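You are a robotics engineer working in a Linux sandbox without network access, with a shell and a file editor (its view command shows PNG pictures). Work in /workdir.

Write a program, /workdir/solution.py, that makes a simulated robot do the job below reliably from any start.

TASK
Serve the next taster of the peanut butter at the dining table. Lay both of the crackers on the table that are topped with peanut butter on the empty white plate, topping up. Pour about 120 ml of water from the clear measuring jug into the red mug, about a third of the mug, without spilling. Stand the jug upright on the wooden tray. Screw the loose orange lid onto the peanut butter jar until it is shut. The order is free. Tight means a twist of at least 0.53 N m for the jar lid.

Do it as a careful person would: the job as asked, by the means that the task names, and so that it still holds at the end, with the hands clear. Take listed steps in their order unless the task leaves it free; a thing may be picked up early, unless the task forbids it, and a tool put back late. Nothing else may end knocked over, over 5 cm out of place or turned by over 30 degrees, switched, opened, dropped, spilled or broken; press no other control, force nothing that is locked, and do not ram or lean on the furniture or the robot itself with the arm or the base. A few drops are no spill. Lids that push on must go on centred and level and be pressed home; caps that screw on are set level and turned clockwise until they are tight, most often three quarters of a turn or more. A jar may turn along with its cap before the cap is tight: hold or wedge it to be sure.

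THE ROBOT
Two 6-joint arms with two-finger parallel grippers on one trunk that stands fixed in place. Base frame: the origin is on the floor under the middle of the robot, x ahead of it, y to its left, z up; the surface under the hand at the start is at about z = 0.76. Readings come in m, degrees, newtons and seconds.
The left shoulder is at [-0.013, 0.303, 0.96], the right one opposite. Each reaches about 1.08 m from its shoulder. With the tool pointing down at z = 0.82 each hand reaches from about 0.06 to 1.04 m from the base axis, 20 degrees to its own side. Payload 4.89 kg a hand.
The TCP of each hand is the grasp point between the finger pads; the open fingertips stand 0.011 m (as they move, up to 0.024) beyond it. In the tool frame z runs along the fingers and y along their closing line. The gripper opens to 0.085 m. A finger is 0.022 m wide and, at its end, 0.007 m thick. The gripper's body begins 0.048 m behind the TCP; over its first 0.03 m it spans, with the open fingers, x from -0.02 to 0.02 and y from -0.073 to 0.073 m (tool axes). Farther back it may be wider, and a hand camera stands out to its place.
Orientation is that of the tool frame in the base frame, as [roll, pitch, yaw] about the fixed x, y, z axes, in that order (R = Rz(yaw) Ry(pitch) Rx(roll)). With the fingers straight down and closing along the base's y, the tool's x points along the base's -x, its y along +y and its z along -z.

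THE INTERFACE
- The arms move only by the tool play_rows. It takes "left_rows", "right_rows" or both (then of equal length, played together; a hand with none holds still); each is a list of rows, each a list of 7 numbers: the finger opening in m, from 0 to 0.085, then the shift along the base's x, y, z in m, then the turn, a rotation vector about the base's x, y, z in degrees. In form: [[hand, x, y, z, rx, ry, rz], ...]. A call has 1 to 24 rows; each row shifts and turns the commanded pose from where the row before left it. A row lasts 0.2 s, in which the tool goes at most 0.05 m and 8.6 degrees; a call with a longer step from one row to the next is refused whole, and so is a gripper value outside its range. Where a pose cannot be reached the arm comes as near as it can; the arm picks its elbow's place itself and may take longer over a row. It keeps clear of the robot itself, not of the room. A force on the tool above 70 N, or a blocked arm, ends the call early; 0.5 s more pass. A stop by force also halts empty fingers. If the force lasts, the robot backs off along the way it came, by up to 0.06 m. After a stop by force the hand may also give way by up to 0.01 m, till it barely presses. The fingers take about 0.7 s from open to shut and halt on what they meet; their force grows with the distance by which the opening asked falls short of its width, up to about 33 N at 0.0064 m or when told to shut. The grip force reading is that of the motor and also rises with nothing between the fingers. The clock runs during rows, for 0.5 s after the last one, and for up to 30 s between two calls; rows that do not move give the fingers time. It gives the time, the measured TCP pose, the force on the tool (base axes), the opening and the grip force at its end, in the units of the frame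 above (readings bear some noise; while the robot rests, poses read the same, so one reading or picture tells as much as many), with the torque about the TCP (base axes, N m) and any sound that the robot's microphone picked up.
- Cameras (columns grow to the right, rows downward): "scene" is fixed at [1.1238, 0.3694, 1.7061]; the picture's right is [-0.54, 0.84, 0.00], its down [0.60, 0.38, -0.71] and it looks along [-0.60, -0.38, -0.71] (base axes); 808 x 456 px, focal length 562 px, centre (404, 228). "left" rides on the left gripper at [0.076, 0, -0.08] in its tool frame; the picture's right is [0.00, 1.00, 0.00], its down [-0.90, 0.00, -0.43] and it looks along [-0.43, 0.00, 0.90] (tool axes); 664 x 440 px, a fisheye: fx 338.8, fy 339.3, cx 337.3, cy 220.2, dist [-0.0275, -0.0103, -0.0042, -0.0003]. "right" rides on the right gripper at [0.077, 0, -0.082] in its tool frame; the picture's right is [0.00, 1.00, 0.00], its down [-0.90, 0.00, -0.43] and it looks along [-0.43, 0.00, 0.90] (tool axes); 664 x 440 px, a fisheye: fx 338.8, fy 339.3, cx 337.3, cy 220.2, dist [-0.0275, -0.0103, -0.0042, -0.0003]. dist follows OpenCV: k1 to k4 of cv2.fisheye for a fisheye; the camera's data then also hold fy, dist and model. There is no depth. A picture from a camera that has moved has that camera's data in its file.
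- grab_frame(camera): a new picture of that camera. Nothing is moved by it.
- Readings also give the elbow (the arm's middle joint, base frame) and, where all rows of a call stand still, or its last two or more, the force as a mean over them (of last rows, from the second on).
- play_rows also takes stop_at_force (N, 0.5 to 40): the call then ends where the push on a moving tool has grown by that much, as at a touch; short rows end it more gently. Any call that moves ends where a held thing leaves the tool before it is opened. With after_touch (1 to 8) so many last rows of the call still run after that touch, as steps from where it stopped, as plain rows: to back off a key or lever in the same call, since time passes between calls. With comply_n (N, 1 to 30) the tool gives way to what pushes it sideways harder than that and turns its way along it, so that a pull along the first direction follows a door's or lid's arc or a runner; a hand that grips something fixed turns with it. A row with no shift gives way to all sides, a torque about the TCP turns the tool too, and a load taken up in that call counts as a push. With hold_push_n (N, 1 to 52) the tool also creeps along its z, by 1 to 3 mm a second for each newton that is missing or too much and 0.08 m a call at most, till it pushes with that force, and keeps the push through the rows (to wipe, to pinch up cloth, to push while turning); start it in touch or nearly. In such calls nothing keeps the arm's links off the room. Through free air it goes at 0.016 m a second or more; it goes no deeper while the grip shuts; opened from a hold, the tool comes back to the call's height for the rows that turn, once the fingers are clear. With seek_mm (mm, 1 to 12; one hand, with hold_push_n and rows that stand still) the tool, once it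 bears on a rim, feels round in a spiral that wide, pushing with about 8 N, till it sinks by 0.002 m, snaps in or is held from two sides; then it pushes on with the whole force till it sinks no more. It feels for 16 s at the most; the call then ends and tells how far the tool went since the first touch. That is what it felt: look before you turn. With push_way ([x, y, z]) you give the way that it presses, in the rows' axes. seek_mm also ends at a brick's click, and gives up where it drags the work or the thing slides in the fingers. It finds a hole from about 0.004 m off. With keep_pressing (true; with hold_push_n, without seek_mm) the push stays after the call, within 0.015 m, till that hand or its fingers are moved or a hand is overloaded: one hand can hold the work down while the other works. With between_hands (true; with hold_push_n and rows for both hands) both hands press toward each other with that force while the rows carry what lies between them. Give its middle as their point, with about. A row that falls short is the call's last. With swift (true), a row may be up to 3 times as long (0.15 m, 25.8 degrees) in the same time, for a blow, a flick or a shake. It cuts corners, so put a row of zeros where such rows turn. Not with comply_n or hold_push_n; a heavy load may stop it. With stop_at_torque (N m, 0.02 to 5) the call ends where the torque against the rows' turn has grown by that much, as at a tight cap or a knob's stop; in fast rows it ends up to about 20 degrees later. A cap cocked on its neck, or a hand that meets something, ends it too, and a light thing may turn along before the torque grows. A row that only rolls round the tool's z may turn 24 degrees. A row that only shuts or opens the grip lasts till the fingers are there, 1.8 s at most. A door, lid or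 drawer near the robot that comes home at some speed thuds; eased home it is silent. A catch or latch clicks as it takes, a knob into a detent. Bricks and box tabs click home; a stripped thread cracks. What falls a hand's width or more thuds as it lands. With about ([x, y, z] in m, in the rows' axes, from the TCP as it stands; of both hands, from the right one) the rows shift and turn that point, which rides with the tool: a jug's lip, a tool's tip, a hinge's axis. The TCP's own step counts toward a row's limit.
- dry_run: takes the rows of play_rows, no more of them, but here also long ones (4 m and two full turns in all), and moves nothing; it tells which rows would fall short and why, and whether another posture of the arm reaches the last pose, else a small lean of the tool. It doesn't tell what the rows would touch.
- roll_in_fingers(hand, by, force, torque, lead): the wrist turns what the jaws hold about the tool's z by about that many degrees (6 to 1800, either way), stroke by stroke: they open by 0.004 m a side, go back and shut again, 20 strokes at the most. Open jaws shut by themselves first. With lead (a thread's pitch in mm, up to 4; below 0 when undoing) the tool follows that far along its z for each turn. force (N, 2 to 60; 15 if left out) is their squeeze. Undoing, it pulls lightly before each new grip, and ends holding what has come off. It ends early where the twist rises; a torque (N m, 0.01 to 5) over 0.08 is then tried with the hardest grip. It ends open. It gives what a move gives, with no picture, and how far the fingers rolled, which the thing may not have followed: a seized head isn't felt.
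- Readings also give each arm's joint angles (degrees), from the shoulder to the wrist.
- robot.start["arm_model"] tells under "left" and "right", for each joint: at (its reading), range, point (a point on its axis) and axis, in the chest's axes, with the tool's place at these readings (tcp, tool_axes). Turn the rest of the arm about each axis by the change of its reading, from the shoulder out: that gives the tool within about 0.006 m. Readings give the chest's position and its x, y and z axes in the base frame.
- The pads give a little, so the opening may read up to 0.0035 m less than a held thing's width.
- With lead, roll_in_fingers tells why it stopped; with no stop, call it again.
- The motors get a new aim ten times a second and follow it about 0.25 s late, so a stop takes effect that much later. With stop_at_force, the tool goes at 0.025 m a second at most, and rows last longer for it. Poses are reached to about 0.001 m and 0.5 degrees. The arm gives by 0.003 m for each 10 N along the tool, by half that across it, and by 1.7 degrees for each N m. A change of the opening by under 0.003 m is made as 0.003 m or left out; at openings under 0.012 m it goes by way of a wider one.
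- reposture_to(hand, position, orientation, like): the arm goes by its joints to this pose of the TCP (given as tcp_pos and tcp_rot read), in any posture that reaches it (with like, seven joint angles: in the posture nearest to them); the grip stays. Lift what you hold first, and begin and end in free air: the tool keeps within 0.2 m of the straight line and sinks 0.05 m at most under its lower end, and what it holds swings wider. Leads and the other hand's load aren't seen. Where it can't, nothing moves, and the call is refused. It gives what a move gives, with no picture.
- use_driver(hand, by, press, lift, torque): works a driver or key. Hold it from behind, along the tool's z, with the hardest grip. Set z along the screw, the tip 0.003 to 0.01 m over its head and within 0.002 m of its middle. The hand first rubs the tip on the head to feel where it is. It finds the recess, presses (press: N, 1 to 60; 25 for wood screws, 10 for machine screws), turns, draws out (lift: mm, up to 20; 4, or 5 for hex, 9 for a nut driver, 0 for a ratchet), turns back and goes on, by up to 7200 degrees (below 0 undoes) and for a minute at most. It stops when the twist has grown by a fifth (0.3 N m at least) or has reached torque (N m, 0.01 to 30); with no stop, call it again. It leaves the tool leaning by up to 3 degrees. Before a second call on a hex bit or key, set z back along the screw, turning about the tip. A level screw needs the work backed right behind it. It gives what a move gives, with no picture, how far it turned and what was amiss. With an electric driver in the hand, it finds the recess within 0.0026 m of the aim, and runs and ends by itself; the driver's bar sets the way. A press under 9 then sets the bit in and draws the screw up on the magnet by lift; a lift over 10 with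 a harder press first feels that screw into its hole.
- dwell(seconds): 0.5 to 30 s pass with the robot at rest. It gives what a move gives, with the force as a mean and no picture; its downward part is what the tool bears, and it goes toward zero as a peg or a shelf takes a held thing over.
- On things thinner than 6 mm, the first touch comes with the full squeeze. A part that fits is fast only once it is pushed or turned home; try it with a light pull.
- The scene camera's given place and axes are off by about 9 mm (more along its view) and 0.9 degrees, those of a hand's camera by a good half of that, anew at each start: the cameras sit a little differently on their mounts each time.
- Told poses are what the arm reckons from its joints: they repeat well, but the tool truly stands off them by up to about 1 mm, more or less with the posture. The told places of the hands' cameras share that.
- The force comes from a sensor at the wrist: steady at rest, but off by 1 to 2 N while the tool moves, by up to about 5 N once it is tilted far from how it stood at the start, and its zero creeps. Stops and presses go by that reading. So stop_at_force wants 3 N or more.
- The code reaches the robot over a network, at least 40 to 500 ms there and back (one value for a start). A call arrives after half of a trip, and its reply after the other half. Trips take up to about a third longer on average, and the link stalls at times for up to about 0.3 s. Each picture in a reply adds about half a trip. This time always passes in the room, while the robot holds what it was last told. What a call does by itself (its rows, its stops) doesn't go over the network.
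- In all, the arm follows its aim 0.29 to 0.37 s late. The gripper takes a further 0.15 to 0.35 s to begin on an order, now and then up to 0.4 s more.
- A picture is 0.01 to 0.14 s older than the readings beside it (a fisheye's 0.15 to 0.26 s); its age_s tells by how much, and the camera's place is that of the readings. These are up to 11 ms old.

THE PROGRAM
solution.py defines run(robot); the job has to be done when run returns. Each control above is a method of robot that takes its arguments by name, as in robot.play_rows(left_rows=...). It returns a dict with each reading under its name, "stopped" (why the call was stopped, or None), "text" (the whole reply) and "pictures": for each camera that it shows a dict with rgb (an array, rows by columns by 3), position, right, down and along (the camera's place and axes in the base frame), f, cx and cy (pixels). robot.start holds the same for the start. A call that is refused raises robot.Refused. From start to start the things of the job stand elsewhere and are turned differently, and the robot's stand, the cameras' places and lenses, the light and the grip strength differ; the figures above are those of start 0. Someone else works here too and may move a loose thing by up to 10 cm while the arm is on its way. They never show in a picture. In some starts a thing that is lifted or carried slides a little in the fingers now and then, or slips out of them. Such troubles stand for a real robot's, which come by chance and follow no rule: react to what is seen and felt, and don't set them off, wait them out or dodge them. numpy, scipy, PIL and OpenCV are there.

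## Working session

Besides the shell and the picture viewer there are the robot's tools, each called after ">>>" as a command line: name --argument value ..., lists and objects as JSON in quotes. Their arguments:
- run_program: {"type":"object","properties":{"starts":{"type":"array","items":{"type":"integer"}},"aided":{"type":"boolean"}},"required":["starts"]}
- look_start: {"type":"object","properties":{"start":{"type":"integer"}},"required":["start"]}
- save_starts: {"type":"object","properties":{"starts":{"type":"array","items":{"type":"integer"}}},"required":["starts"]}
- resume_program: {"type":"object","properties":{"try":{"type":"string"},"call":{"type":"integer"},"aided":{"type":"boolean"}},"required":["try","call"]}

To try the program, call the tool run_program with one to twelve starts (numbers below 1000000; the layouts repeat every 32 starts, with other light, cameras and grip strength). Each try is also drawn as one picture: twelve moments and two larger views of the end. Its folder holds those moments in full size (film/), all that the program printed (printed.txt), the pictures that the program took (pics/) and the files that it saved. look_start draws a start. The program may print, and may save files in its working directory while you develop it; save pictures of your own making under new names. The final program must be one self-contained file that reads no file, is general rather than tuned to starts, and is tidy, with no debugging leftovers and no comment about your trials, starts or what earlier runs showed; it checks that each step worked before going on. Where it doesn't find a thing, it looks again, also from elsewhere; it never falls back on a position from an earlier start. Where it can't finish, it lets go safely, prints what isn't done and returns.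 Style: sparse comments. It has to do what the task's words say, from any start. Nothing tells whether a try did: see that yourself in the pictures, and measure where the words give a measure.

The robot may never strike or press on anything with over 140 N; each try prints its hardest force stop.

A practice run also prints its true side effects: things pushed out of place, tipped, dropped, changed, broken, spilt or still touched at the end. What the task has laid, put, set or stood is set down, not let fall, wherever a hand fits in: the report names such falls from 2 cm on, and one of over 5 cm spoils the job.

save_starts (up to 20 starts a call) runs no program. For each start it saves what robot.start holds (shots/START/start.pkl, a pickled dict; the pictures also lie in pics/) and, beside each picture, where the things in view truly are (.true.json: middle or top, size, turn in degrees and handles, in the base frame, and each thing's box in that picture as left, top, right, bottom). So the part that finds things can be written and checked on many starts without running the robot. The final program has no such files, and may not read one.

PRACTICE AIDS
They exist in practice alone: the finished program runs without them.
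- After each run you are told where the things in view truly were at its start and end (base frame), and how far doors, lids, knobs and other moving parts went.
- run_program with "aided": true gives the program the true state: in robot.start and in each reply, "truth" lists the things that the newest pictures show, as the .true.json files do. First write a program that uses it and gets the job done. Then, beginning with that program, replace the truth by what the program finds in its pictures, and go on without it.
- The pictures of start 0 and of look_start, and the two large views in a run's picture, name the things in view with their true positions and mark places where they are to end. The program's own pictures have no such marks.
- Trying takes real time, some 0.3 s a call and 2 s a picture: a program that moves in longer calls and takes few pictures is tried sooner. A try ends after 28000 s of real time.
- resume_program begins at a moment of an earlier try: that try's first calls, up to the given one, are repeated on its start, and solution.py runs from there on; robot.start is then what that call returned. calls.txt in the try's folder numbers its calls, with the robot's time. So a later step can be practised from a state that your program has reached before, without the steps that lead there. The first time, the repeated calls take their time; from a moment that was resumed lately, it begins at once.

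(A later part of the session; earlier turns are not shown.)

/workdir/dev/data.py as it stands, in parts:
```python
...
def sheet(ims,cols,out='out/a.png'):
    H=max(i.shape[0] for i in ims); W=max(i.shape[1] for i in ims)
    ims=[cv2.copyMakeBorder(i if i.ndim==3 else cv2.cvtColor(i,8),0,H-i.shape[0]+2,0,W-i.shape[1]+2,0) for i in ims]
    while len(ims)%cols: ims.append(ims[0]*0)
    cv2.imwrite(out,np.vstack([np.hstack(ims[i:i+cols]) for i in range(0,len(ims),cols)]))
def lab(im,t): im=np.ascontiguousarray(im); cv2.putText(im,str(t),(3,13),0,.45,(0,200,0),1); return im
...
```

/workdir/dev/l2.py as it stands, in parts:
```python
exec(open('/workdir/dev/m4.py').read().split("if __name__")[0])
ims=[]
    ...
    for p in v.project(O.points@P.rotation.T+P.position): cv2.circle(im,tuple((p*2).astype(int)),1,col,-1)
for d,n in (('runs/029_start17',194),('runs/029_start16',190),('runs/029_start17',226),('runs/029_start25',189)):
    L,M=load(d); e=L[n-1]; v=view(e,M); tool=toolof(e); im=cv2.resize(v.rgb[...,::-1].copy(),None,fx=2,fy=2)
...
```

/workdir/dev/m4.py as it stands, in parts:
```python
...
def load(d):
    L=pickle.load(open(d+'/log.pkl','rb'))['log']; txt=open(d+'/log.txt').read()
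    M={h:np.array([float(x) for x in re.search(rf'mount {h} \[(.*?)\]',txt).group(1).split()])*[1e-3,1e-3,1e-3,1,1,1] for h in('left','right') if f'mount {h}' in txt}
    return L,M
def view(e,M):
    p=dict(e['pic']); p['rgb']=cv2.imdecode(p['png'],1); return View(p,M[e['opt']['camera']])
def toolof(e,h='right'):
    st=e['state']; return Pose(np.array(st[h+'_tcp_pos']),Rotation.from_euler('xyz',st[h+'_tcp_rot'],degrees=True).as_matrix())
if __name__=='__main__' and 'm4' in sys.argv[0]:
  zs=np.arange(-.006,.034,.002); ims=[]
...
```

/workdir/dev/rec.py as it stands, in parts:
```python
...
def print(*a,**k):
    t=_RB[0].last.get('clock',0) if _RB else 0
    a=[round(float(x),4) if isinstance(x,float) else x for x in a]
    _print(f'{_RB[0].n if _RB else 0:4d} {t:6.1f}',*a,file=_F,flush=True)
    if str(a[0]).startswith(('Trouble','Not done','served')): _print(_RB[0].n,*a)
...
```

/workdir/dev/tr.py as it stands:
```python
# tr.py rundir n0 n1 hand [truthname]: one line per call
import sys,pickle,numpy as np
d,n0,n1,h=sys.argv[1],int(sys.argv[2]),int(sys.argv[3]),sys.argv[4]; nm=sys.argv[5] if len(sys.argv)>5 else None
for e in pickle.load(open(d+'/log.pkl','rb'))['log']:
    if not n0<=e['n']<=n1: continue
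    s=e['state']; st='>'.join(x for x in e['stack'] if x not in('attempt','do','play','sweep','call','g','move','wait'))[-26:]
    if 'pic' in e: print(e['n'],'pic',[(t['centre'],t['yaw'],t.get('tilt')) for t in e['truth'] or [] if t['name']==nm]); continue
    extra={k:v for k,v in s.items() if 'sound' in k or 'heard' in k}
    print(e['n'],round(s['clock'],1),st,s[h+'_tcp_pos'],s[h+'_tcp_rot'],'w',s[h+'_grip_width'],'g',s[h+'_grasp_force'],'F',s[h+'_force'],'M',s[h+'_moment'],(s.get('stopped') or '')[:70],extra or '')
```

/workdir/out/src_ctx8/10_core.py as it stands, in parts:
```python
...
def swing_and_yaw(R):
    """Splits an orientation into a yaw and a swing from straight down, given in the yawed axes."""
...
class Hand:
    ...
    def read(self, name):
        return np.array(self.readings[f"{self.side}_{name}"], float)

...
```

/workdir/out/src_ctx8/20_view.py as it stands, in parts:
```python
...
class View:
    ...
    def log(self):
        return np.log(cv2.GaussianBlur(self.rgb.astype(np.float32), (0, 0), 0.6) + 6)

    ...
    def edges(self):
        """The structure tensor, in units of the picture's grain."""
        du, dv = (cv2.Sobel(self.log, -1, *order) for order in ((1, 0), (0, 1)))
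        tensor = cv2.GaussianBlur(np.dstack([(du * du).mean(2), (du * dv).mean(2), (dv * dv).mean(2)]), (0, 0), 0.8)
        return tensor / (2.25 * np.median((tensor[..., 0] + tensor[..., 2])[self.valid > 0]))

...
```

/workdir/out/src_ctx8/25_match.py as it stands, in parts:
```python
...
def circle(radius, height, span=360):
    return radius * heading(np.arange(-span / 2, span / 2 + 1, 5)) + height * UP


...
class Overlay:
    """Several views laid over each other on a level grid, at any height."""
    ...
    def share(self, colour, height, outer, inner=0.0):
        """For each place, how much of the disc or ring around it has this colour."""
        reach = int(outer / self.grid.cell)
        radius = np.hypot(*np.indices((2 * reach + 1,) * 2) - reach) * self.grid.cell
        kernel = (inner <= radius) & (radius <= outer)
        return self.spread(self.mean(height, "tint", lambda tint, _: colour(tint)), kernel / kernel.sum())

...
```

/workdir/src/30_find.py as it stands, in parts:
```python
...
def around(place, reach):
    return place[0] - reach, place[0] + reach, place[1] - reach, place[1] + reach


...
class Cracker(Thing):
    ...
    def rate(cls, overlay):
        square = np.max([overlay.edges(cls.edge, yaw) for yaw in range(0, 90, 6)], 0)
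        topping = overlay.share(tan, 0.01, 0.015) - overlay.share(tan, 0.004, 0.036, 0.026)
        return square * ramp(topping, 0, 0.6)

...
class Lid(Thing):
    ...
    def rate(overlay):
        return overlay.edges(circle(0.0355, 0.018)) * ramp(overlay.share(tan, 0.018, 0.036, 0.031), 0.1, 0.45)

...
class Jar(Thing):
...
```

View /workdir/runs/029_start22/film.png

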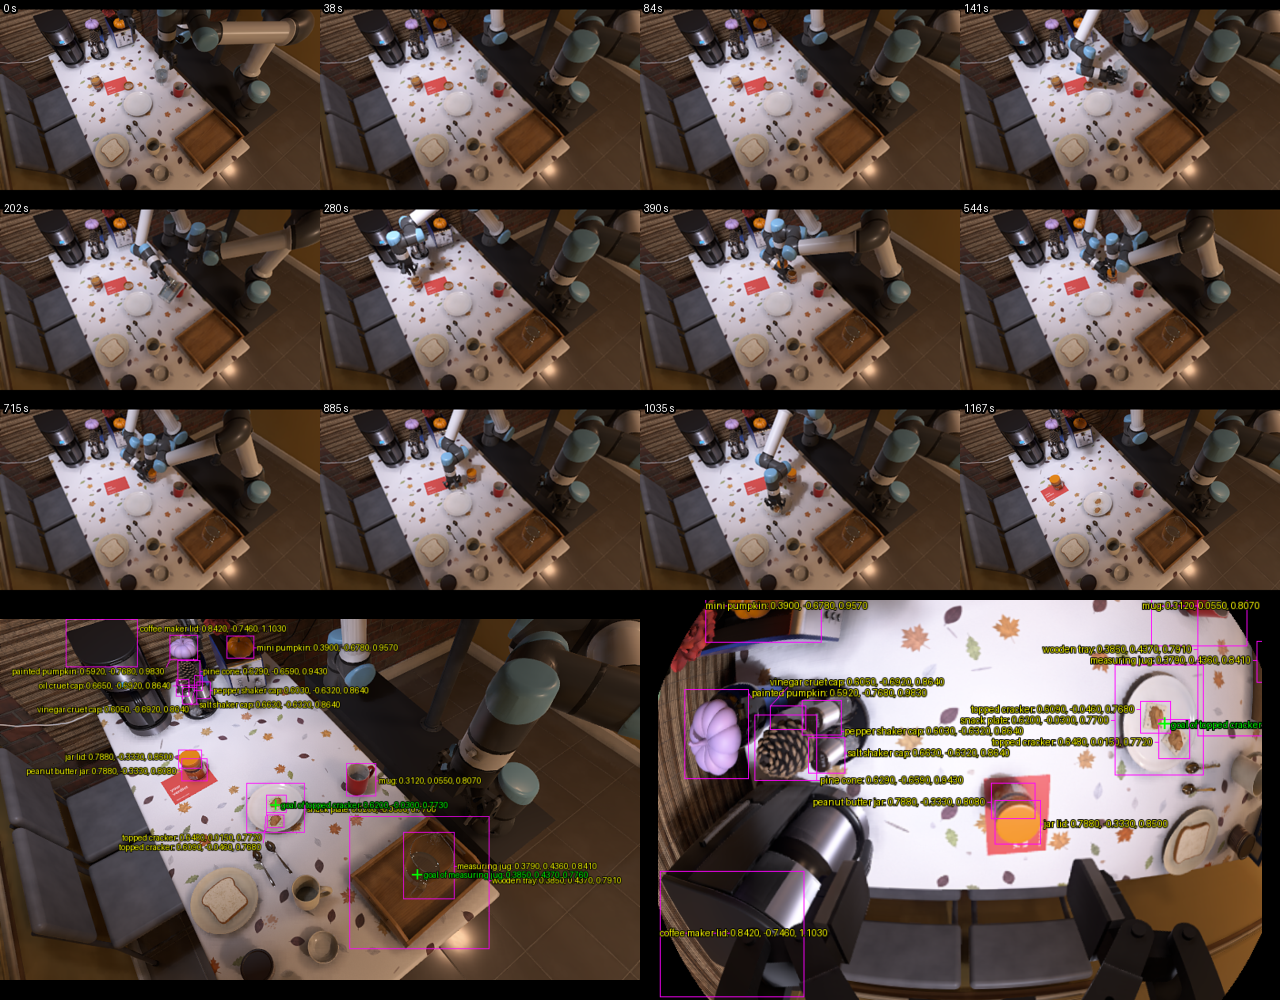

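```bash
cd /workdir && python3 dev/tr.py runs/029_start22 511 526 right 'peanut butter jar' | cut -c1-220; echo; python3 dev/tr.py runs/029_start22 204 226 left 'jar lid'| cut -c1-250; python3 dev/tr.py runs/029_start22 199 226 right 'peanut butter jar' | cut -c1-170
```

```text
511 1095.6 turn_jar>take>reach_for>go [0.4166, -0.1581, 0.9377] [180.0, 0.0, 180.0] w 0.0684 g 0.1 F [0.5, 0.6, -0.4] M [-0.1, 0.07, 0.0]  
512 1097.5 return_jar>take>seize>grip [0.4167, -0.1581, 0.9377] [180.0, 0.0, 180.0] w 0.0852 g 0.2 F [0.5, 0.5, -0.5] M [-0.08, 0.05, 0.0]  
513 1102.8 >take>seize>enter>approach [0.4164, -0.1582, 0.8382] [180.0, 0.0, 180.0] w 0.0852 g 0.1 F [0.5, -0.4, -0.2] M [0.05, 0.07, 0.01]  
514 1105.7 return_jar>take>seize>grip [0.4164, -0.1582, 0.8385] [180.0, 0.0, 180.0] w 0.0724 g 28.7 F [0.9, -0.5, -0.1] M [0.07, 0.13, -0.01]  
515 1108.0 return_jar>take>seize [0.4158, -0.1582, 0.8683] [180.0, 0.0, 180.0] w 0.0724 g 28.8 F [0.1, 0.0, -3.2] M [-0.02, 0.02, 0.0]  
516 1109.2 return_jar>take>seize [0.4158, -0.1582, 0.8683] [180.0, 0.0, 180.0] w 0.0724 g 28.6 F [0.2, -0.1, -3.5] M [-0.01, 0.04, -0.01]  
517 1113.9 return_jar>set_down>go [0.7873, -0.3325, 0.8731] [-180.0, -0.3, -179.9] w 0.0728 g 28.2 F [0.2, 0.3, -3.8] M [-0.06, -0.03, 0.01]  
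518 1115.2 return_jar>set_down>feel [0.7876, -0.3326, 0.8716] [-180.0, -0.3, -179.9] w 0.0728 g 28.7 F [0.3, 0.0, -3.2] M [-0.03, -0.03, 0.0] stopped in row 3 (right hand): the force on the tool changed by as muc 
519 1117.5 return_jar>set_down [0.7877, -0.3328, 0.9021] [-180.0, -0.3, -179.9] w 0.0728 g 28.5 F [0.7, 0.0, -3.4] M [-0.03, 0.05, -0.02]  
520 1121.7 over>put_aside>set_down>go [0.5394, -0.3494, 0.8845] [-180.0, -0.3, 180.0] w 0.0728 g 28.5 F [1.1, 0.2, -2.7] M [-0.04, 0.1, 0.01]  
521 1123.8 er>put_aside>set_down>feel [0.5397, -0.3493, 0.8716] [-180.0, -0.3, 180.0] w 0.0728 g 28.8 F [0.2, 0.2, -2.5] M [-0.03, -0.02, 0.01] stopped in row 7 (right hand): the force on the tool changed by as muc 
522 1125.6 et_down>leave>release>grip [0.5397, -0.3493, 0.8716] [-180.0, -0.3, -179.9] w 0.0852 g 0.1 F [0.1, -0.1, -0.3] M [0.01, -0.01, 0.02]  
523 1128.1 r>put_aside>set_down>leave [0.5395, -0.3493, 0.9715] [-180.0, -0.1, 180.0] w 0.0852 g 0.1 F [1.0, -0.3, -0.9] M [0.04, 0.11, -0.02]  
524 1130.0 >reach_for>search>looks>go [0.4804, -0.3583, 1.0902] [-180.0, 0.2, -180.0] w 0.0852 g 0.0 F [0.6, 0.4, -0.7] M [-0.07, 0.08, -0.01]  
525 1131.3 each_for>search>looks>look [0.4805, -0.3582, 1.0902] [-180.0, 0.1, -180.0] w 0.0852 g 0.1 F [0.7, 0.1, -0.7] M [-0.03, 0.1, -0.02]  
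526 pic [([0.527, -0.348, 0.808], 15.0, 0)]

204 pic [([0.47, -0.184, 0.949], 124.0, 1)]
205 390.1 seat_lid>check_hold>look [0.4705, -0.1842, 0.9597] [-179.9, 0.1, 150.3] w 0.072 g 27.2 F [0.0, -0.1, 1.5] M [0.0, 0.0, 0.0]  
206 pic [([0.47, -0.184, 0.949], 124.0, 1)]
207 392.8 seat_lid [0.4196, -0.1519, 0.8944] [-179.9, 0.1, 149.9] w 0.072 g 26.3 F [0.0, -0.3, 1.1] M [0.04, 0.01, -0.01]  
208 394.7 seat_lid [0.4197, -0.1518, 0.8837] [180.0, -0.4, 149.8] w 0.072 g 26.8 F [0.0, -0.4, 0.9] M [0.03, 0.02, -0.01]  
209 396.4 seat_lid>feel [0.4201, -0.1512, 0.8751] [180.0, -0.4, 149.8] w 0.072 g 26.9 F [-0.3, -0.5, 0.8] M [0.04, -0.03, -0.01] stopped in row 5 (left hand): the force on the tool changed by as much 
210 414.5 seat_lid [0.4171, -0.15, 0.8637] [179.8, -0.1, 147.6] w 0.072 g 27.4 F [1.2, -3.8, 10.3] M [0.06, 0.03, -0.01]  
211 417.4 seat_lid>release>grip [0.4178, -0.1505, 0.8639] [179.8, -0.1, 147.6] w 0.0848 g 0.1 F [0.3, -0.1, 0.8] M [0.0, 0.04, 0.0]  
212 419.1 screw>stroke>grip_lid [0.4151, -0.1476, 0.8573] [-179.8, -0.2, 149.6] w 0.0848 g 0.0 F [0.4, -0.2, 1.0] M [0.01, 0.05, 0.0]  
213 421.9 screw>stroke>grip_lid>grip [0.4148, -0.1486, 0.8581] [-179.7, -0.2, 149.6] w 0.072 g 28.6 F [-1.3, -2.0, 3.3] M [-0.15, 0.19, 0.0]  
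214 423.1 screw>stroke [0.4148, -0.1486, 0.8581] [-179.7, -0.2, 149.5] w 0.072 g 28.7 F [-1.9, -2.3, 3.2] M [-0.11, 0.13, -0.02]  
215 429.2 screw>stroke [0.418, -0.1476, 0.857] [179.7, -0.3, 78.3] w 0.072 g 28.7 F [5.0, -1.0, 5.8] M [0.14, -0.18, 0.09]  
216 432.0 screw>release>grip [0.419, -0.1475, 0.8574] [179.7, -0.3, 78.4] w 0.0852 g 0.1 F [-0.2, -0.5, 1.0] M [0.04, -0.03, 0.01]  
217 435.5 screw>stroke>grip_lid [0.4131, -0.1499, 0.8595] [-179.8, -0.2, 149.4] w 0.0852 g 0.2 F [0.3, -0.4, 0.8] M [0.09, 0.03, -0.02]  
218 438.0 screw>stroke>grip_lid>grip [0.4135, -0.1497, 0.86] [-179.9, -0.1, 149.4] w 0.072 g 28.5 F [1.2, 1.8, 3.3] M [0.12, -0.09, -0.01]  
219 439.3 screw>stroke [0.4135, -0.1498, 0.86] [-179.9, -0.1, 149.4] w 0.072 g 29.2 F [1.3, 2.2, 3.6] M [0.13, -0.06, 0.0]  
220 446.2 screw>stroke [0.4165, -0.1479, 0.8591] [179.9, -0.3, 77.9] w 0.072 g 29.2 F [9.3, 4.5, 4.1] M [0.07, -0.24, 0.1]  
221 449.6 screw>release>grip [0.4189, -0.1471, 0.8592] [-180.0, -0.3, 77.8] w 0.0852 g 0.1 F [0.1, -0.5, 0.7] M [0.05, 0.01, 0.0]  
222 453.1 screw>stroke>grip_lid [0.4112, -0.1514, 0.8602] [-179.6, 0.3, 149.7] w 0.0852 g 0.0 F [0.6, -0.2, 0.6] M [0.03, 0.09, -0.01]  
223 455.7 screw>stroke>grip_lid>grip [0.4128, -0.1505, 0.8614] [-179.9, 0.4, 149.9] w 0.0728 g 28.7 F [2.4, 4.8, 2.9] M [0.13, 0.02, -0.03]  
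224 457.0 screw>stroke [0.4128, -0.1505, 0.8614] [-179.9, 0.4, 149.9] w 0.0728 g 28.2 F [2.3, 3.8, 2.6] M [0.21, -0.04, -0.03]  
225 464.3 screw>stroke [0.4162, -0.1494, 0.861] [179.9, -0.1, 77.9] w 0.0728 g 28.8 F [12.2, 8.1, 5.8] M [0.23, -0.3, 0.13]  
226 467.7 screw>release>grip [0.4189, -0.1476, 0.861] [-179.7, 0.0, 77.9] w 0.0852 g 0.0 F [0.2, -0.2, 0.6] M [0.01, 0.02, 0.0]  
199 378.8 hold_jar [0.4322, -0.1893, 0.8064] [179.6, -72.1, 110.6] w 0.0848 g 0.1 F [3.2, 0.8, 2.3] M [-0.31, 0.03, 0.4]  
200 381.4 hold_jar>approach [0.4201, -0.1579, 0.7963] [-178.9, -71.7, 108.7] w 0.0848 g 0.0 F [3.4, 0.8, 2.4] M [-0.28, 0.02, 0.41]  
201 383.9 hold_jar>grip [0.4203, -0.158, 0.7964] [-179.0, -71.7, 108.8] w 0.0699 g 28.2 F [2.7, 0.8, 6.9] M [-0.27, 0.02, 0.35]  
202 387.1 seat_lid>go [0.4203, -0.158, 0.7964] [-179.0, -71.8, 108.8] w 0.0699 g 28.9 F [2.6, 2.1, 7.1] M [-0.28, -0.01, 0.37]  
203 388.3 seat_lid>look [0.4203, -0.158, 0.7964] [-179.0, -71.8, 108.8] w 0.0699 g 28.9 F [2.7, 1.5, 6.7] M [-0.3, 0.01, 0.33]  
204 pic [([0.418, -0.152, 0.808], 37.0, 0)]
205 390.1 seat_lid>check_hold>look [0.4203, -0.158, 0.7964] [-179.0, -71.8, 108.8] w 0.0699 g 29.0 F [2.7, 1.8, 6.6] M [-0.3, 0.01, 0.33]  
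206 pic [([0.418, -0.152, 0.808], 36.0, 0)]
207 392.8 seat_lid [0.4203, -0.158, 0.7964] [-179.0, -71.8, 108.8] w 0.0699 g 28.7 F [2.5, 1.5, 6.1] M [-0.29, -0.02, 0.29]  
208 394.7 seat_lid [0.4203, -0.158, 0.7964] [-179.1, -71.8, 108.8] w 0.0699 g 29.3 F [2.6, 1.1, 7.1] M [-0.26, 0.0, 0.33]  
209 396.4 seat_lid>feel [0.4203, -0.158, 0.7964] [-179.0, -71.8, 108.8] w 0.0699 g 28.8 F [3.1, 0.8, 2.3] M [-0.27, -0.04, 0.4] stopped in row 5 (left hand): the force on
210 414.5 seat_lid [0.4188, -0.1568, 0.7963] [-179.1, -71.9, 108.9] w 0.0696 g 27.2 F [0.0, 5.3, 2.3] M [-0.26, 0.0, 0.42]  
211 417.4 seat_lid>release>grip [0.4201, -0.1581, 0.7962] [-179.0, -71.8, 108.8] w 0.0696 g 26.9 F [2.9, 1.4, 2.5] M [-0.3, 0.01, 0.39]  
212 419.1 screw>stroke>grip_lid [0.4201, -0.1581, 0.7962] [-179.0, -71.8, 108.8] w 0.0696 g 27.7 F [2.9, 0.9, 2.3] M [-0.28, 0.0, 0.38]  
213 421.9 screw>stroke>grip_lid>grip [0.4204, -0.1576, 0.7961] [-179.0, -71.8, 108.7] w 0.0696 g 27.4 F [4.4, 3.3, 1.9] M [-0.25, 0.04, 0.31]  
214 423.1 screw>stroke [0.4204, -0.1576, 0.7961] [-179.0, -71.8, 108.7] w 0.0696 g 26.9 F [4.7, 3.4, 1.9] M [-0.27, 0.06, 0.35]  
215 429.2 screw>stroke [0.419, -0.158, 0.7959] [-179.3, -71.7, 109.0] w 0.0696 g 26.9 F [-1.3, 0.4, 1.5] M [-0.2, -0.06, 0.24]  
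216 432.0 screw>release>grip [0.42, -0.1581, 0.7961] [-179.0, -71.7, 108.8] w 0.0696 g 26.7 F [2.6, 0.8, 2.5] M [-0.34, -0.01, 0.32]  
217 435.5 screw>stroke>grip_lid [0.42, -0.1581, 0.7961] [-179.0, -71.7, 108.8] w 0.0696 g 26.8 F [2.8, 0.7, 2.5] M [-0.34, 0.0, 0.35]  
218 438.0 screw>stroke>grip_lid>grip [0.4198, -0.1586, 0.796] [-179.1, -71.7, 109.0] w 0.0696 g 26.8 F [1.8, -1.3, 1.3] M [-0.18, -0.04, 0.45]  
219 439.3 screw>stroke [0.4198, -0.1586, 0.796] [-179.1, -71.7, 109.0] w 0.0696 g 27.0 F [1.7, -1.5, 1.3] M [-0.13, 0.0, 0.43]  
220 446.2 screw>stroke [0.4179, -0.1592, 0.7959] [179.7, -71.8, 110.2] w 0.0696 g 26.9 F [-4.9, -4.6, 1.8] M [-0.18, -0.25, 0.48]  
221 449.6 screw>release>grip [0.4202, -0.1582, 0.7961] [-179.0, -71.7, 108.7] w 0.0696 g 26.9 F [3.2, 0.7, 1.9] M [-0.27, 0.04, 0.37]  
222 453.1 screw>stroke>grip_lid [0.4202, -0.1582, 0.7961] [-179.0, -71.7, 108.8] w 0.0696 g 27.1 F [3.3, 0.7, 1.9] M [-0.26, 0.05, 0.39]  
223 455.7 screw>stroke>grip_lid>grip [0.4192, -0.1594, 0.796] [-179.2, -71.7, 109.1] w 0.0696 g 26.5 F [-0.1, -4.5, 2.2] M [-0.23, -0.16, 0.38]  
224 457.0 screw>stroke [0.4192, -0.1594, 0.796] [-179.2, -71.7, 109.1] w 0.0696 g 26.6 F [0.1, -3.1, 1.8] M [-0.22, -0.13, 0.45]  
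225 464.3 screw>stroke [0.4172, -0.1602, 0.7966] [178.6, -71.6, 111.4] w 0.0696 g 27.0 F [-7.5, -8.1, 2.7] M [-0.17, -0.52, 0.33]  
226 467.7 screw>release>grip [0.42, -0.1583, 0.7963] [-179.0, -71.6, 108.8] w 0.0696 g 26.1 F [2.8, 0.7, 2.3] M [-0.35, 0.0, 0.33]  
```

```bash
cd /workdir && grep -A8 "hold lid left" runs/029_start21/log.txt; python3 dev/tr.py runs/029_start21 214 240 left 'jar lid'| cut -c1-190; python3 dev/tr.py runs/029_start22 227 272 left 'jar lid'| grep -v "grip_lid>grip" | cut -c1-130 | awk 'NR%4!=2' | tail -22; sed -n '207,213p' runs/029_start22/calls.txt | cut -c1-400
```

```text
 213  437.1 hold lid left [-0.1 -0.   1.7] [-0.   0.4 -0. ]
 216  445.0 feel lid True h 0.1032 foot 0.083
 221  458.5 stroke False turned 72 moment 0.06 h 0.1018
 226  475.2 stroke False turned 143 moment 0.09 h 0.0994
 231  491.7 stroke False turned 215 moment 0.08 h 0.0995
 277  559.6 stroke True turned 268 moment 0.96 h 0.0989
 278  561.6 served lid turned 268
 286  581.8 update plate [ 0.6204 -0.0293] off 0.0007 rating 0.57 err [0.4 0.7] 
 289  587.1 update cracker [ 0.484 -0.366] off 0.001 rating 0.51 err [-1.  1.] 0.1
214 440.2 seat_lid [0.4217, -0.1512, 0.8941] [180.0, 0.5, 149.7] w 0.0729 g 30.5 F [-0.3, 0.3, 0.7] M [-0.02, -0.06, 0.0]  
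215 442.2 seat_lid [0.4205, -0.1516, 0.884] [180.0, 0.3, 150.3] w 0.0729 g 30.7 F [-0.7, 0.5, 0.3] M [-0.06, -0.11, 0.0]  
216 445.0 seat_lid>feel [0.4204, -0.1521, 0.8632] [180.0, 0.3, 150.3] w 0.0729 g 31.1 F [-0.5, 0.2, 0.9] M [-0.08, -0.08, 0.03] stopped in row 9 (left hand): the force on the tool changed by
217 447.1 seat_lid>release>grip [0.4208, -0.1512, 0.8633] [180.0, 0.3, 150.3] w 0.0853 g 0.1 F [-0.3, 0.5, 0.3] M [-0.06, -0.05, 0.02]  
218 449.0 screw>stroke>grip_lid [0.4204, -0.1522, 0.8622] [179.9, -0.2, 149.8] w 0.0853 g 0.1 F [-0.4, 0.7, 0.5] M [-0.1, -0.05, 0.02]  
219 451.2 screw>stroke>grip_lid>grip [0.4204, -0.1523, 0.8626] [-180.0, -0.1, 149.8] w 0.0729 g 31.0 F [-0.7, 0.8, 2.7] M [-0.06, -0.07, 0.02]  
220 452.6 screw>stroke [0.4204, -0.1523, 0.8626] [-180.0, -0.1, 149.8] w 0.0729 g 30.6 F [-0.9, 0.9, 2.9] M [-0.09, -0.1, 0.02]  
221 458.5 screw>stroke [0.4209, -0.1523, 0.8618] [-180.0, -0.2, 78.1] w 0.0729 g 30.7 F [-0.2, 3.4, 7.5] M [0.02, -0.07, 0.06]  
222 461.4 screw>release>grip [0.4208, -0.1522, 0.8619] [-180.0, -0.2, 78.0] w 0.0853 g 0.0 F [0.0, 0.2, 0.4] M [-0.03, -0.01, 0.0]  
223 465.1 screw>stroke>grip_lid [0.4204, -0.1527, 0.8597] [179.7, 0.0, 149.8] w 0.0853 g 0.1 F [-0.1, 0.2, 0.3] M [-0.04, -0.03, -0.02]  
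224 467.9 screw>stroke>grip_lid>grip [0.4207, -0.1523, 0.8601] [179.7, 0.0, 149.7] w 0.0729 g 30.8 F [-0.1, 1.0, 2.9] M [0.11, -0.18, 0.0]  
225 469.3 screw>stroke [0.4207, -0.1523, 0.8601] [179.7, 0.0, 149.7] w 0.0729 g 30.3 F [-0.1, 1.0, 3.1] M [0.1, -0.15, -0.02]  
226 475.2 screw>stroke [0.4209, -0.1524, 0.8594] [179.6, 0.2, 78.2] w 0.0729 g 31.0 F [-1.1, 1.5, 4.6] M [0.12, -0.14, 0.09]  
227 477.7 screw>release>grip [0.4208, -0.1524, 0.8594] [179.5, 0.2, 78.0] w 0.0853 g 0.1 F [-0.4, 0.2, 0.0] M [-0.02, -0.08, 0.02]  
228 481.4 screw>stroke>grip_lid [0.4211, -0.1522, 0.86] [-179.8, 0.0, 149.6] w 0.0853 g 0.0 F [-0.5, 0.3, 0.5] M [-0.04, -0.09, -0.01]  
229 484.4 screw>stroke>grip_lid>grip [0.4209, -0.1523, 0.8601] [-179.7, 0.0, 149.6] w 0.0733 g 30.3 F [-0.6, 0.3, 0.3] M [-0.05, -0.1, -0.01]  
230 485.8 screw>stroke [0.4209, -0.1523, 0.8601] [-179.7, 0.0, 149.6] w 0.0733 g 30.6 F [-0.4, 0.2, 0.3] M [-0.04, -0.08, -0.01]  
231 491.7 screw>stroke [0.4208, -0.1523, 0.8595] [-179.7, 0.1, 78.2] w 0.0733 g 30.3 F [-1.4, 1.8, 7.0] M [-0.03, -0.04, 0.08]  
232 494.2 screw>release>grip [0.4208, -0.1523, 0.8595] [-179.7, 0.1, 78.0] w 0.0853 g 0.2 F [-0.6, 0.4, 0.6] M [-0.05, -0.1, 0.01]  
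233 497.9 screw>stroke>grip_lid [0.4204, -0.152, 0.859] [-180.0, 0.1, 149.8] w 0.0853 g 0.1 F [-0.2, 0.0, 0.6] M [0.0, -0.04, 0.02]  
234 499.9 screw>stroke>grip_lid>grip [0.4203, -0.1521, 0.8592] [-179.8, 0.1, 149.7] w 0.0729 g 30.0 F [0.0, 0.3, 0.6] M [-0.04, -0.01, 0.01]  
235 501.3 screw>stroke [0.4203, -0.1521, 0.8592] [-179.8, 0.1, 149.7] w 0.0729 g 30.9 F [-0.2, 0.7, 0.4] M [-0.09, -0.02, 0.01]  
236 504.9 screw>stroke [0.4205, -0.1521, 0.8589] [-179.8, 0.1, 115.8] w 0.0729 g 31.1 F [-1.0, 0.4, 0.7] M [-0.08, -0.16, -0.38] stopped in row 13 (left hand): the torque grew by the amount 
237 506.2 screw>stroke [0.4207, -0.1521, 0.859] [-179.8, 0.1, 116.3] w 0.0729 g 31.1 F [-0.8, -0.4, 0.5] M [0.02, 0.03, -0.29]  
238 507.5 screw>stroke [0.4208, -0.152, 0.859] [-179.8, 0.1, 115.0] w 0.0729 g 31.3 F [-1.7, 1.2, 1.5] M [-0.01, -0.27, 0.36]  
239 508.9 screw>stroke [0.4208, -0.1522, 0.859] [-179.9, 0.1, 114.8] w 0.0729 g 30.8 F [0.5, -0.5, 0.9] M [-0.08, -0.13, 0.28]  
240 510.2 screw>stroke [0.4209, -0.1522, 0.859] [-179.8, 0.1, 113.4] w 0.0729 g 31.2 F [-0.7, 0.9, 1.0] M [-0.1, -0.24, 0.41]  
237 507.1 screw>stroke>grip_lid [0.4069, -0.1555, 0.8606] [-179.2, 1.1, 149.3] w 0.0855 g 0.3 F [4.3, 2.6, 3.5] M [0.14, 0.0, -0.0
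240 516.8 screw>stroke [0.4126, -0.1527, 0.8643] [-180.0, 0.1, 78.0] w 0.0728 g 28.7 F [18.8, 12.9, 5.1] M [0.2, -0.39, 0.15]  
241 520.5 screw>release>grip [0.4168, -0.1499, 0.864] [-179.5, 0.5, 78.1] w 0.0852 g 0.0 F [0.2, 0.0, 0.3] M [0.0, 0.02, -0.01]  
242 524.0 screw>stroke>grip_lid [0.4072, -0.1557, 0.8615] [-179.8, 0.5, 149.0] w 0.0855 g 0.0 F [5.2, 2.8, 3.8] M [0.21, -0.07, -0
245 534.6 screw>stroke [0.4124, -0.1527, 0.8649] [179.3, -0.7, 77.7] w 0.0724 g 28.3 F [18.5, 12.8, 6.7] M [0.05, -0.43, 0.12]  
246 538.0 screw>release>grip [0.4167, -0.1505, 0.865] [179.7, -0.5, 77.7] w 0.0852 g 0.0 F [0.2, 0.2, 1.2] M [-0.05, 0.02, -0.02] 
247 541.5 screw>stroke>grip_lid [0.4071, -0.1549, 0.8598] [-179.3, 1.0, 149.0] w 0.0852 g 0.0 F [3.0, 1.9, 2.3] M [0.02, -0.1, -0.
250 553.6 screw>stroke [0.4126, -0.1516, 0.8636] [179.8, -0.2, 78.3] w 0.0728 g 29.1 F [19.4, 13.3, 6.4] M [0.27, -0.32, 0.19]  
251 557.0 screw>release>grip [0.4172, -0.1492, 0.8635] [-179.6, 0.1, 78.4] w 0.0852 g 0.0 F [-0.4, -0.1, 0.8] M [0.01, -0.07, -0.0
252 560.5 screw>stroke>grip_lid [0.4057, -0.1549, 0.8602] [180.0, 0.8, 149.1] w 0.0852 g 0.1 F [3.8, 1.5, 2.8] M [0.12, -0.04, -0.
255 571.8 screw>stroke [0.412, -0.1518, 0.8638] [179.6, -0.1, 77.8] w 0.0732 g 28.7 F [19.1, 12.5, 5.9] M [0.18, -0.25, 0.18]  
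256 575.1 screw>release>grip [0.4169, -0.1493, 0.8635] [-179.8, 0.1, 77.9] w 0.0852 g 0.1 F [-0.2, -0.6, 1.0] M [0.1, -0.02, -0.02
257 578.6 screw>stroke>grip_lid [0.4064, -0.1542, 0.8605] [179.8, 0.8, 149.1] w 0.0852 g 0.8 F [4.1, 2.7, 3.6] M [0.15, -0.05, -0.
260 588.1 screw>stroke [0.4123, -0.1515, 0.8638] [178.8, -0.3, 77.9] w 0.0732 g 28.2 F [19.7, 13.5, 6.6] M [0.21, -0.39, 0.17]  
261 591.5 screw>release>grip [0.4165, -0.1488, 0.8639] [179.3, 0.0, 77.9] w 0.0852 g 0.1 F [-0.2, -0.1, 0.8] M [0.02, -0.03, -0.01
262 595.0 screw>stroke>grip_lid [0.4068, -0.1552, 0.8612] [-179.5, 0.7, 149.0] w 0.0855 g 0.3 F [4.6, 5.1, 6.1] M [0.15, -0.14, -0
265 604.7 screw>stroke [0.4129, -0.1522, 0.8642] [179.7, -0.4, 77.9] w 0.0724 g 28.7 F [20.7, 13.2, 3.9] M [0.09, -0.55, 0.17]  
266 608.2 screw>release>grip [0.4178, -0.1492, 0.8641] [180.0, -0.1, 77.9] w 0.0852 g 0.1 F [0.1, 0.2, 1.5] M [-0.05, 0.02, -0.01]
267 611.7 screw>stroke>grip_lid [0.4057, -0.1549, 0.8618] [-179.6, 1.0, 149.2] w 0.0855 g 0.4 F [5.1, 4.5, 5.5] M [0.21, -0.11, -0
270 621.7 screw>stroke [0.4113, -0.1525, 0.8654] [179.6, -0.2, 78.0] w 0.072 g 28.8 F [20.1, 13.9, 7.1] M [0.24, -0.29, 0.18]  
271 625.2 screw>release>grip [0.4165, -0.1502, 0.8656] [-180.0, -0.3, 78.0] w 0.0848 g 0.1 F [0.1, 0.3, 0.9] M [-0.03, 0.03, -0.01
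272 627.1 recover>withdraw [0.4042, -0.1562, 0.8922] [-179.2, 0.7, 77.2] w 0.0848 g 0.1 F [0.0, 0.6, 0.4] M [-0.1, -0.02, -0.04]  
207 392.8 s play_rows
208 394.7 s play_rows
209 396.4 s play_rows
210 414.5 s play_rows
211 417.4 s play_rows
212 419.1 s play_rows
213 421.9 s play_rows
```

```bash
cd /workdir && python3 - <<'EOF'
import pickle,glob,collections
L=pickle.load(open('runs/029_start22/log.pkl','rb'))['log']
base=set(L[0]['state'])
print(sorted(base))
for n in (209,210,211,212,215,216,217,240,241): 
    e=L[n-1]; print(n,e['opt'],{k:v for k,v in e['state'].items() if k not in base or k=='stopped'})
K=collections.Counter(k for d in glob.glob('runs/029*/log.pkl') for e in pickle.load(open(d,'rb'))['log'] for k in e['state'] if k not in base)
print(K)
EOF
head -c 1500 runs/029_start22/printed.txt; ls runs/029_start22
```

```text
['chest axes', 'chest position', 'clock', "left joints allow a turn about the tool's z of", 'left_elbow', 'left_force', 'left_grasp_force', 'left_grip_width', 'left_joint angles', 'left_moment', 'left_tcp_pos', 'left_tcp_rot', 'right_elbow', 'right_force', 'right_grasp_force', 'right_grip_width', 'right_joint angles', 'right_moment', 'right_tcp_pos', 'right_tcp_rot', 'stopped']
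209 {'stop_at_force': 4} {'stopped': "stopped in row 5 (left hand): the force on the tool changed by as much as was asked; the commanded pose now lies on the row's line, as far along as the tool got", 'stopped in row 5 (left hand)': "the force on the tool changed by as much as was asked; the commanded pose now lies on the row's line, as far along as the tool got"}
210 {'hold_push_n': 8, 'seek_mm': 6} {'stopped': None, 'left_mean force': [0.03, -0.36, 8.41], 'right_mean force': [3.01, 0.96, 1.99], 'the left tool went since the first touch': [-0.0025, 0.0021, 0.0]}
211 {} {'stopped': None, 'left_mean force': [0.34, -0.59, 0.9], 'right_mean force': [2.31, 1.93, 2.31]}
212 {} {'stopped': None}
215 {'hold_push_n': 6, 'stop_at_torque': 0.25} {'stopped': None}
216 {} {'stopped': None, 'left_mean force': [0.46, -0.66, 1.21], 'right_mean force': [2.45, 0.78, 2.43]}
217 {} {'stopped': None}
240 {'hold_push_n': 6, 'stop_at_torque': 0.25} {'stopped': None}
241 {} {'stopped': None, 'left_mean force': [1.0, 0.41, 0.46], 'right_mean force': [1.76, 0.05, 2.14]}
Counter({"right joints allow a turn about the tool's z of": 1172, 'left_mean force': 1163, 'right_mean force': 1163, 'stopped in row 6 (right hand)': 19, 'stopped in row 14 (right hand)': 10, 'stopped in row 8 (right hand)': 8, 'stopped in row 3 (left hand)': 5, 'stopped in row 20 (right hand)': 4, 'stopped in row 7 (right hand)': 4, 'stopped in row 13 (left hand)': 4, 'stopped in row 10 (right hand)': 3, 'stopped in row 9 (right hand)': 3, 'stopped in row 9 (left hand)': 3, 'stopped in row 13 (right hand)': 2, 'stopped in row 21 (right hand)': 2, 'the left tool went since the first touch': 2, 'stopped in row 3 (right hand)': 2, 'stopped in row 1 (left hand)': 1, 'stopped in row 11 (right hand)': 1, 'stopped in row 5 (left hand)':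 1, 'stopped in row 14 (left hand)': 1, 'stopped in row 4 (left hand)': 1, 'stopped in row 17 (right hand)': 1})
137 served 116 az 195
271 Trouble: the lid does not come tight
332 served lid turned 913
351 Trouble: the cracker slipped out of the right hand
384 Trouble: the cracker slipped out of the right hand
413 Trouble: the cracker slipped out of the right hand
443 Trouble: the cracker slipped out of the right hand
484 Trouble: the cracker slipped out of the right hand
519 Trouble: the jar met something too soon
calls.txt
film
film.png
log.pkl
log.txt
pics
printed.txt
solution.py
```

```bash
cd /workdir && cat > dev/l3.py <<'EOF'
exec(open('/workdir/dev/m4.py').read().split("if __name__")[0])
ims=[]
L,M=load('runs/029_start17')
for n in (459,462,468,488):
    e=L[n-1]; v=view(e,M); t=[t for t in e['truth'] if t['name']=='peanut butter jar'][0]; c=np.array(t['centre'])
    o=Overlay([v],around(c,.1),.002); i=np.unravel_index(np.hypot(o.grid.x-c[0],o.grid.y-c[1]).argmin(),o.grid.x.shape); w=(slice(i[0]-2,i[0]+3),slice(i[1]-2,i[1]+3))
    print(n,toolof(e).position,swing_and_yaw(toolof(e).rotation),'rate',Jar.rate(o)[w].max(),'rings',o.edges(circle(.0317,.095))[w].max(),o.edges(circle(.0348,.073))[w].max(),'tan',o.share(tan,.08,.022)[i],o.share(tan,.08,.07,.05)[i])
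    ims.append(lab(v.rgb[...,::-1].copy(),n))
sheet(ims,2)
EOF
python3 dev/l3.py
```

```text
459 [ 0.3747 -0.149   1.0894] (array([ 0.1, -0.3,  0. ]), np.float64(-179.99973819994764)) rate 0.6489823 rings 0.6855942 0.67705613 tan 0.46576253 0.010531207
462 [ 0.4182 -0.1141  0.9211] (array([0. , 0.2, 0. ]), np.float64(180.0)) rate 0.22015005 rings 0.7124703 0.6536503 tan 0.244904 0.025788968
468 [ 0.4182 -0.1131  0.921 ] (array([-0. ,  0.2,  0. ]), np.float64(180.0)) rate 0.18235683 rings 0.7296126 0.6488375 tan 0.22907153 0.024722025
488 [ 0.4186 -0.1133  0.9211] (array([-0.1,  0. ,  0. ]), np.float64(150.3)) rate 0.6507473 rings 0.69447327 0.6404578 tan 0.68199694 0.017278396
```

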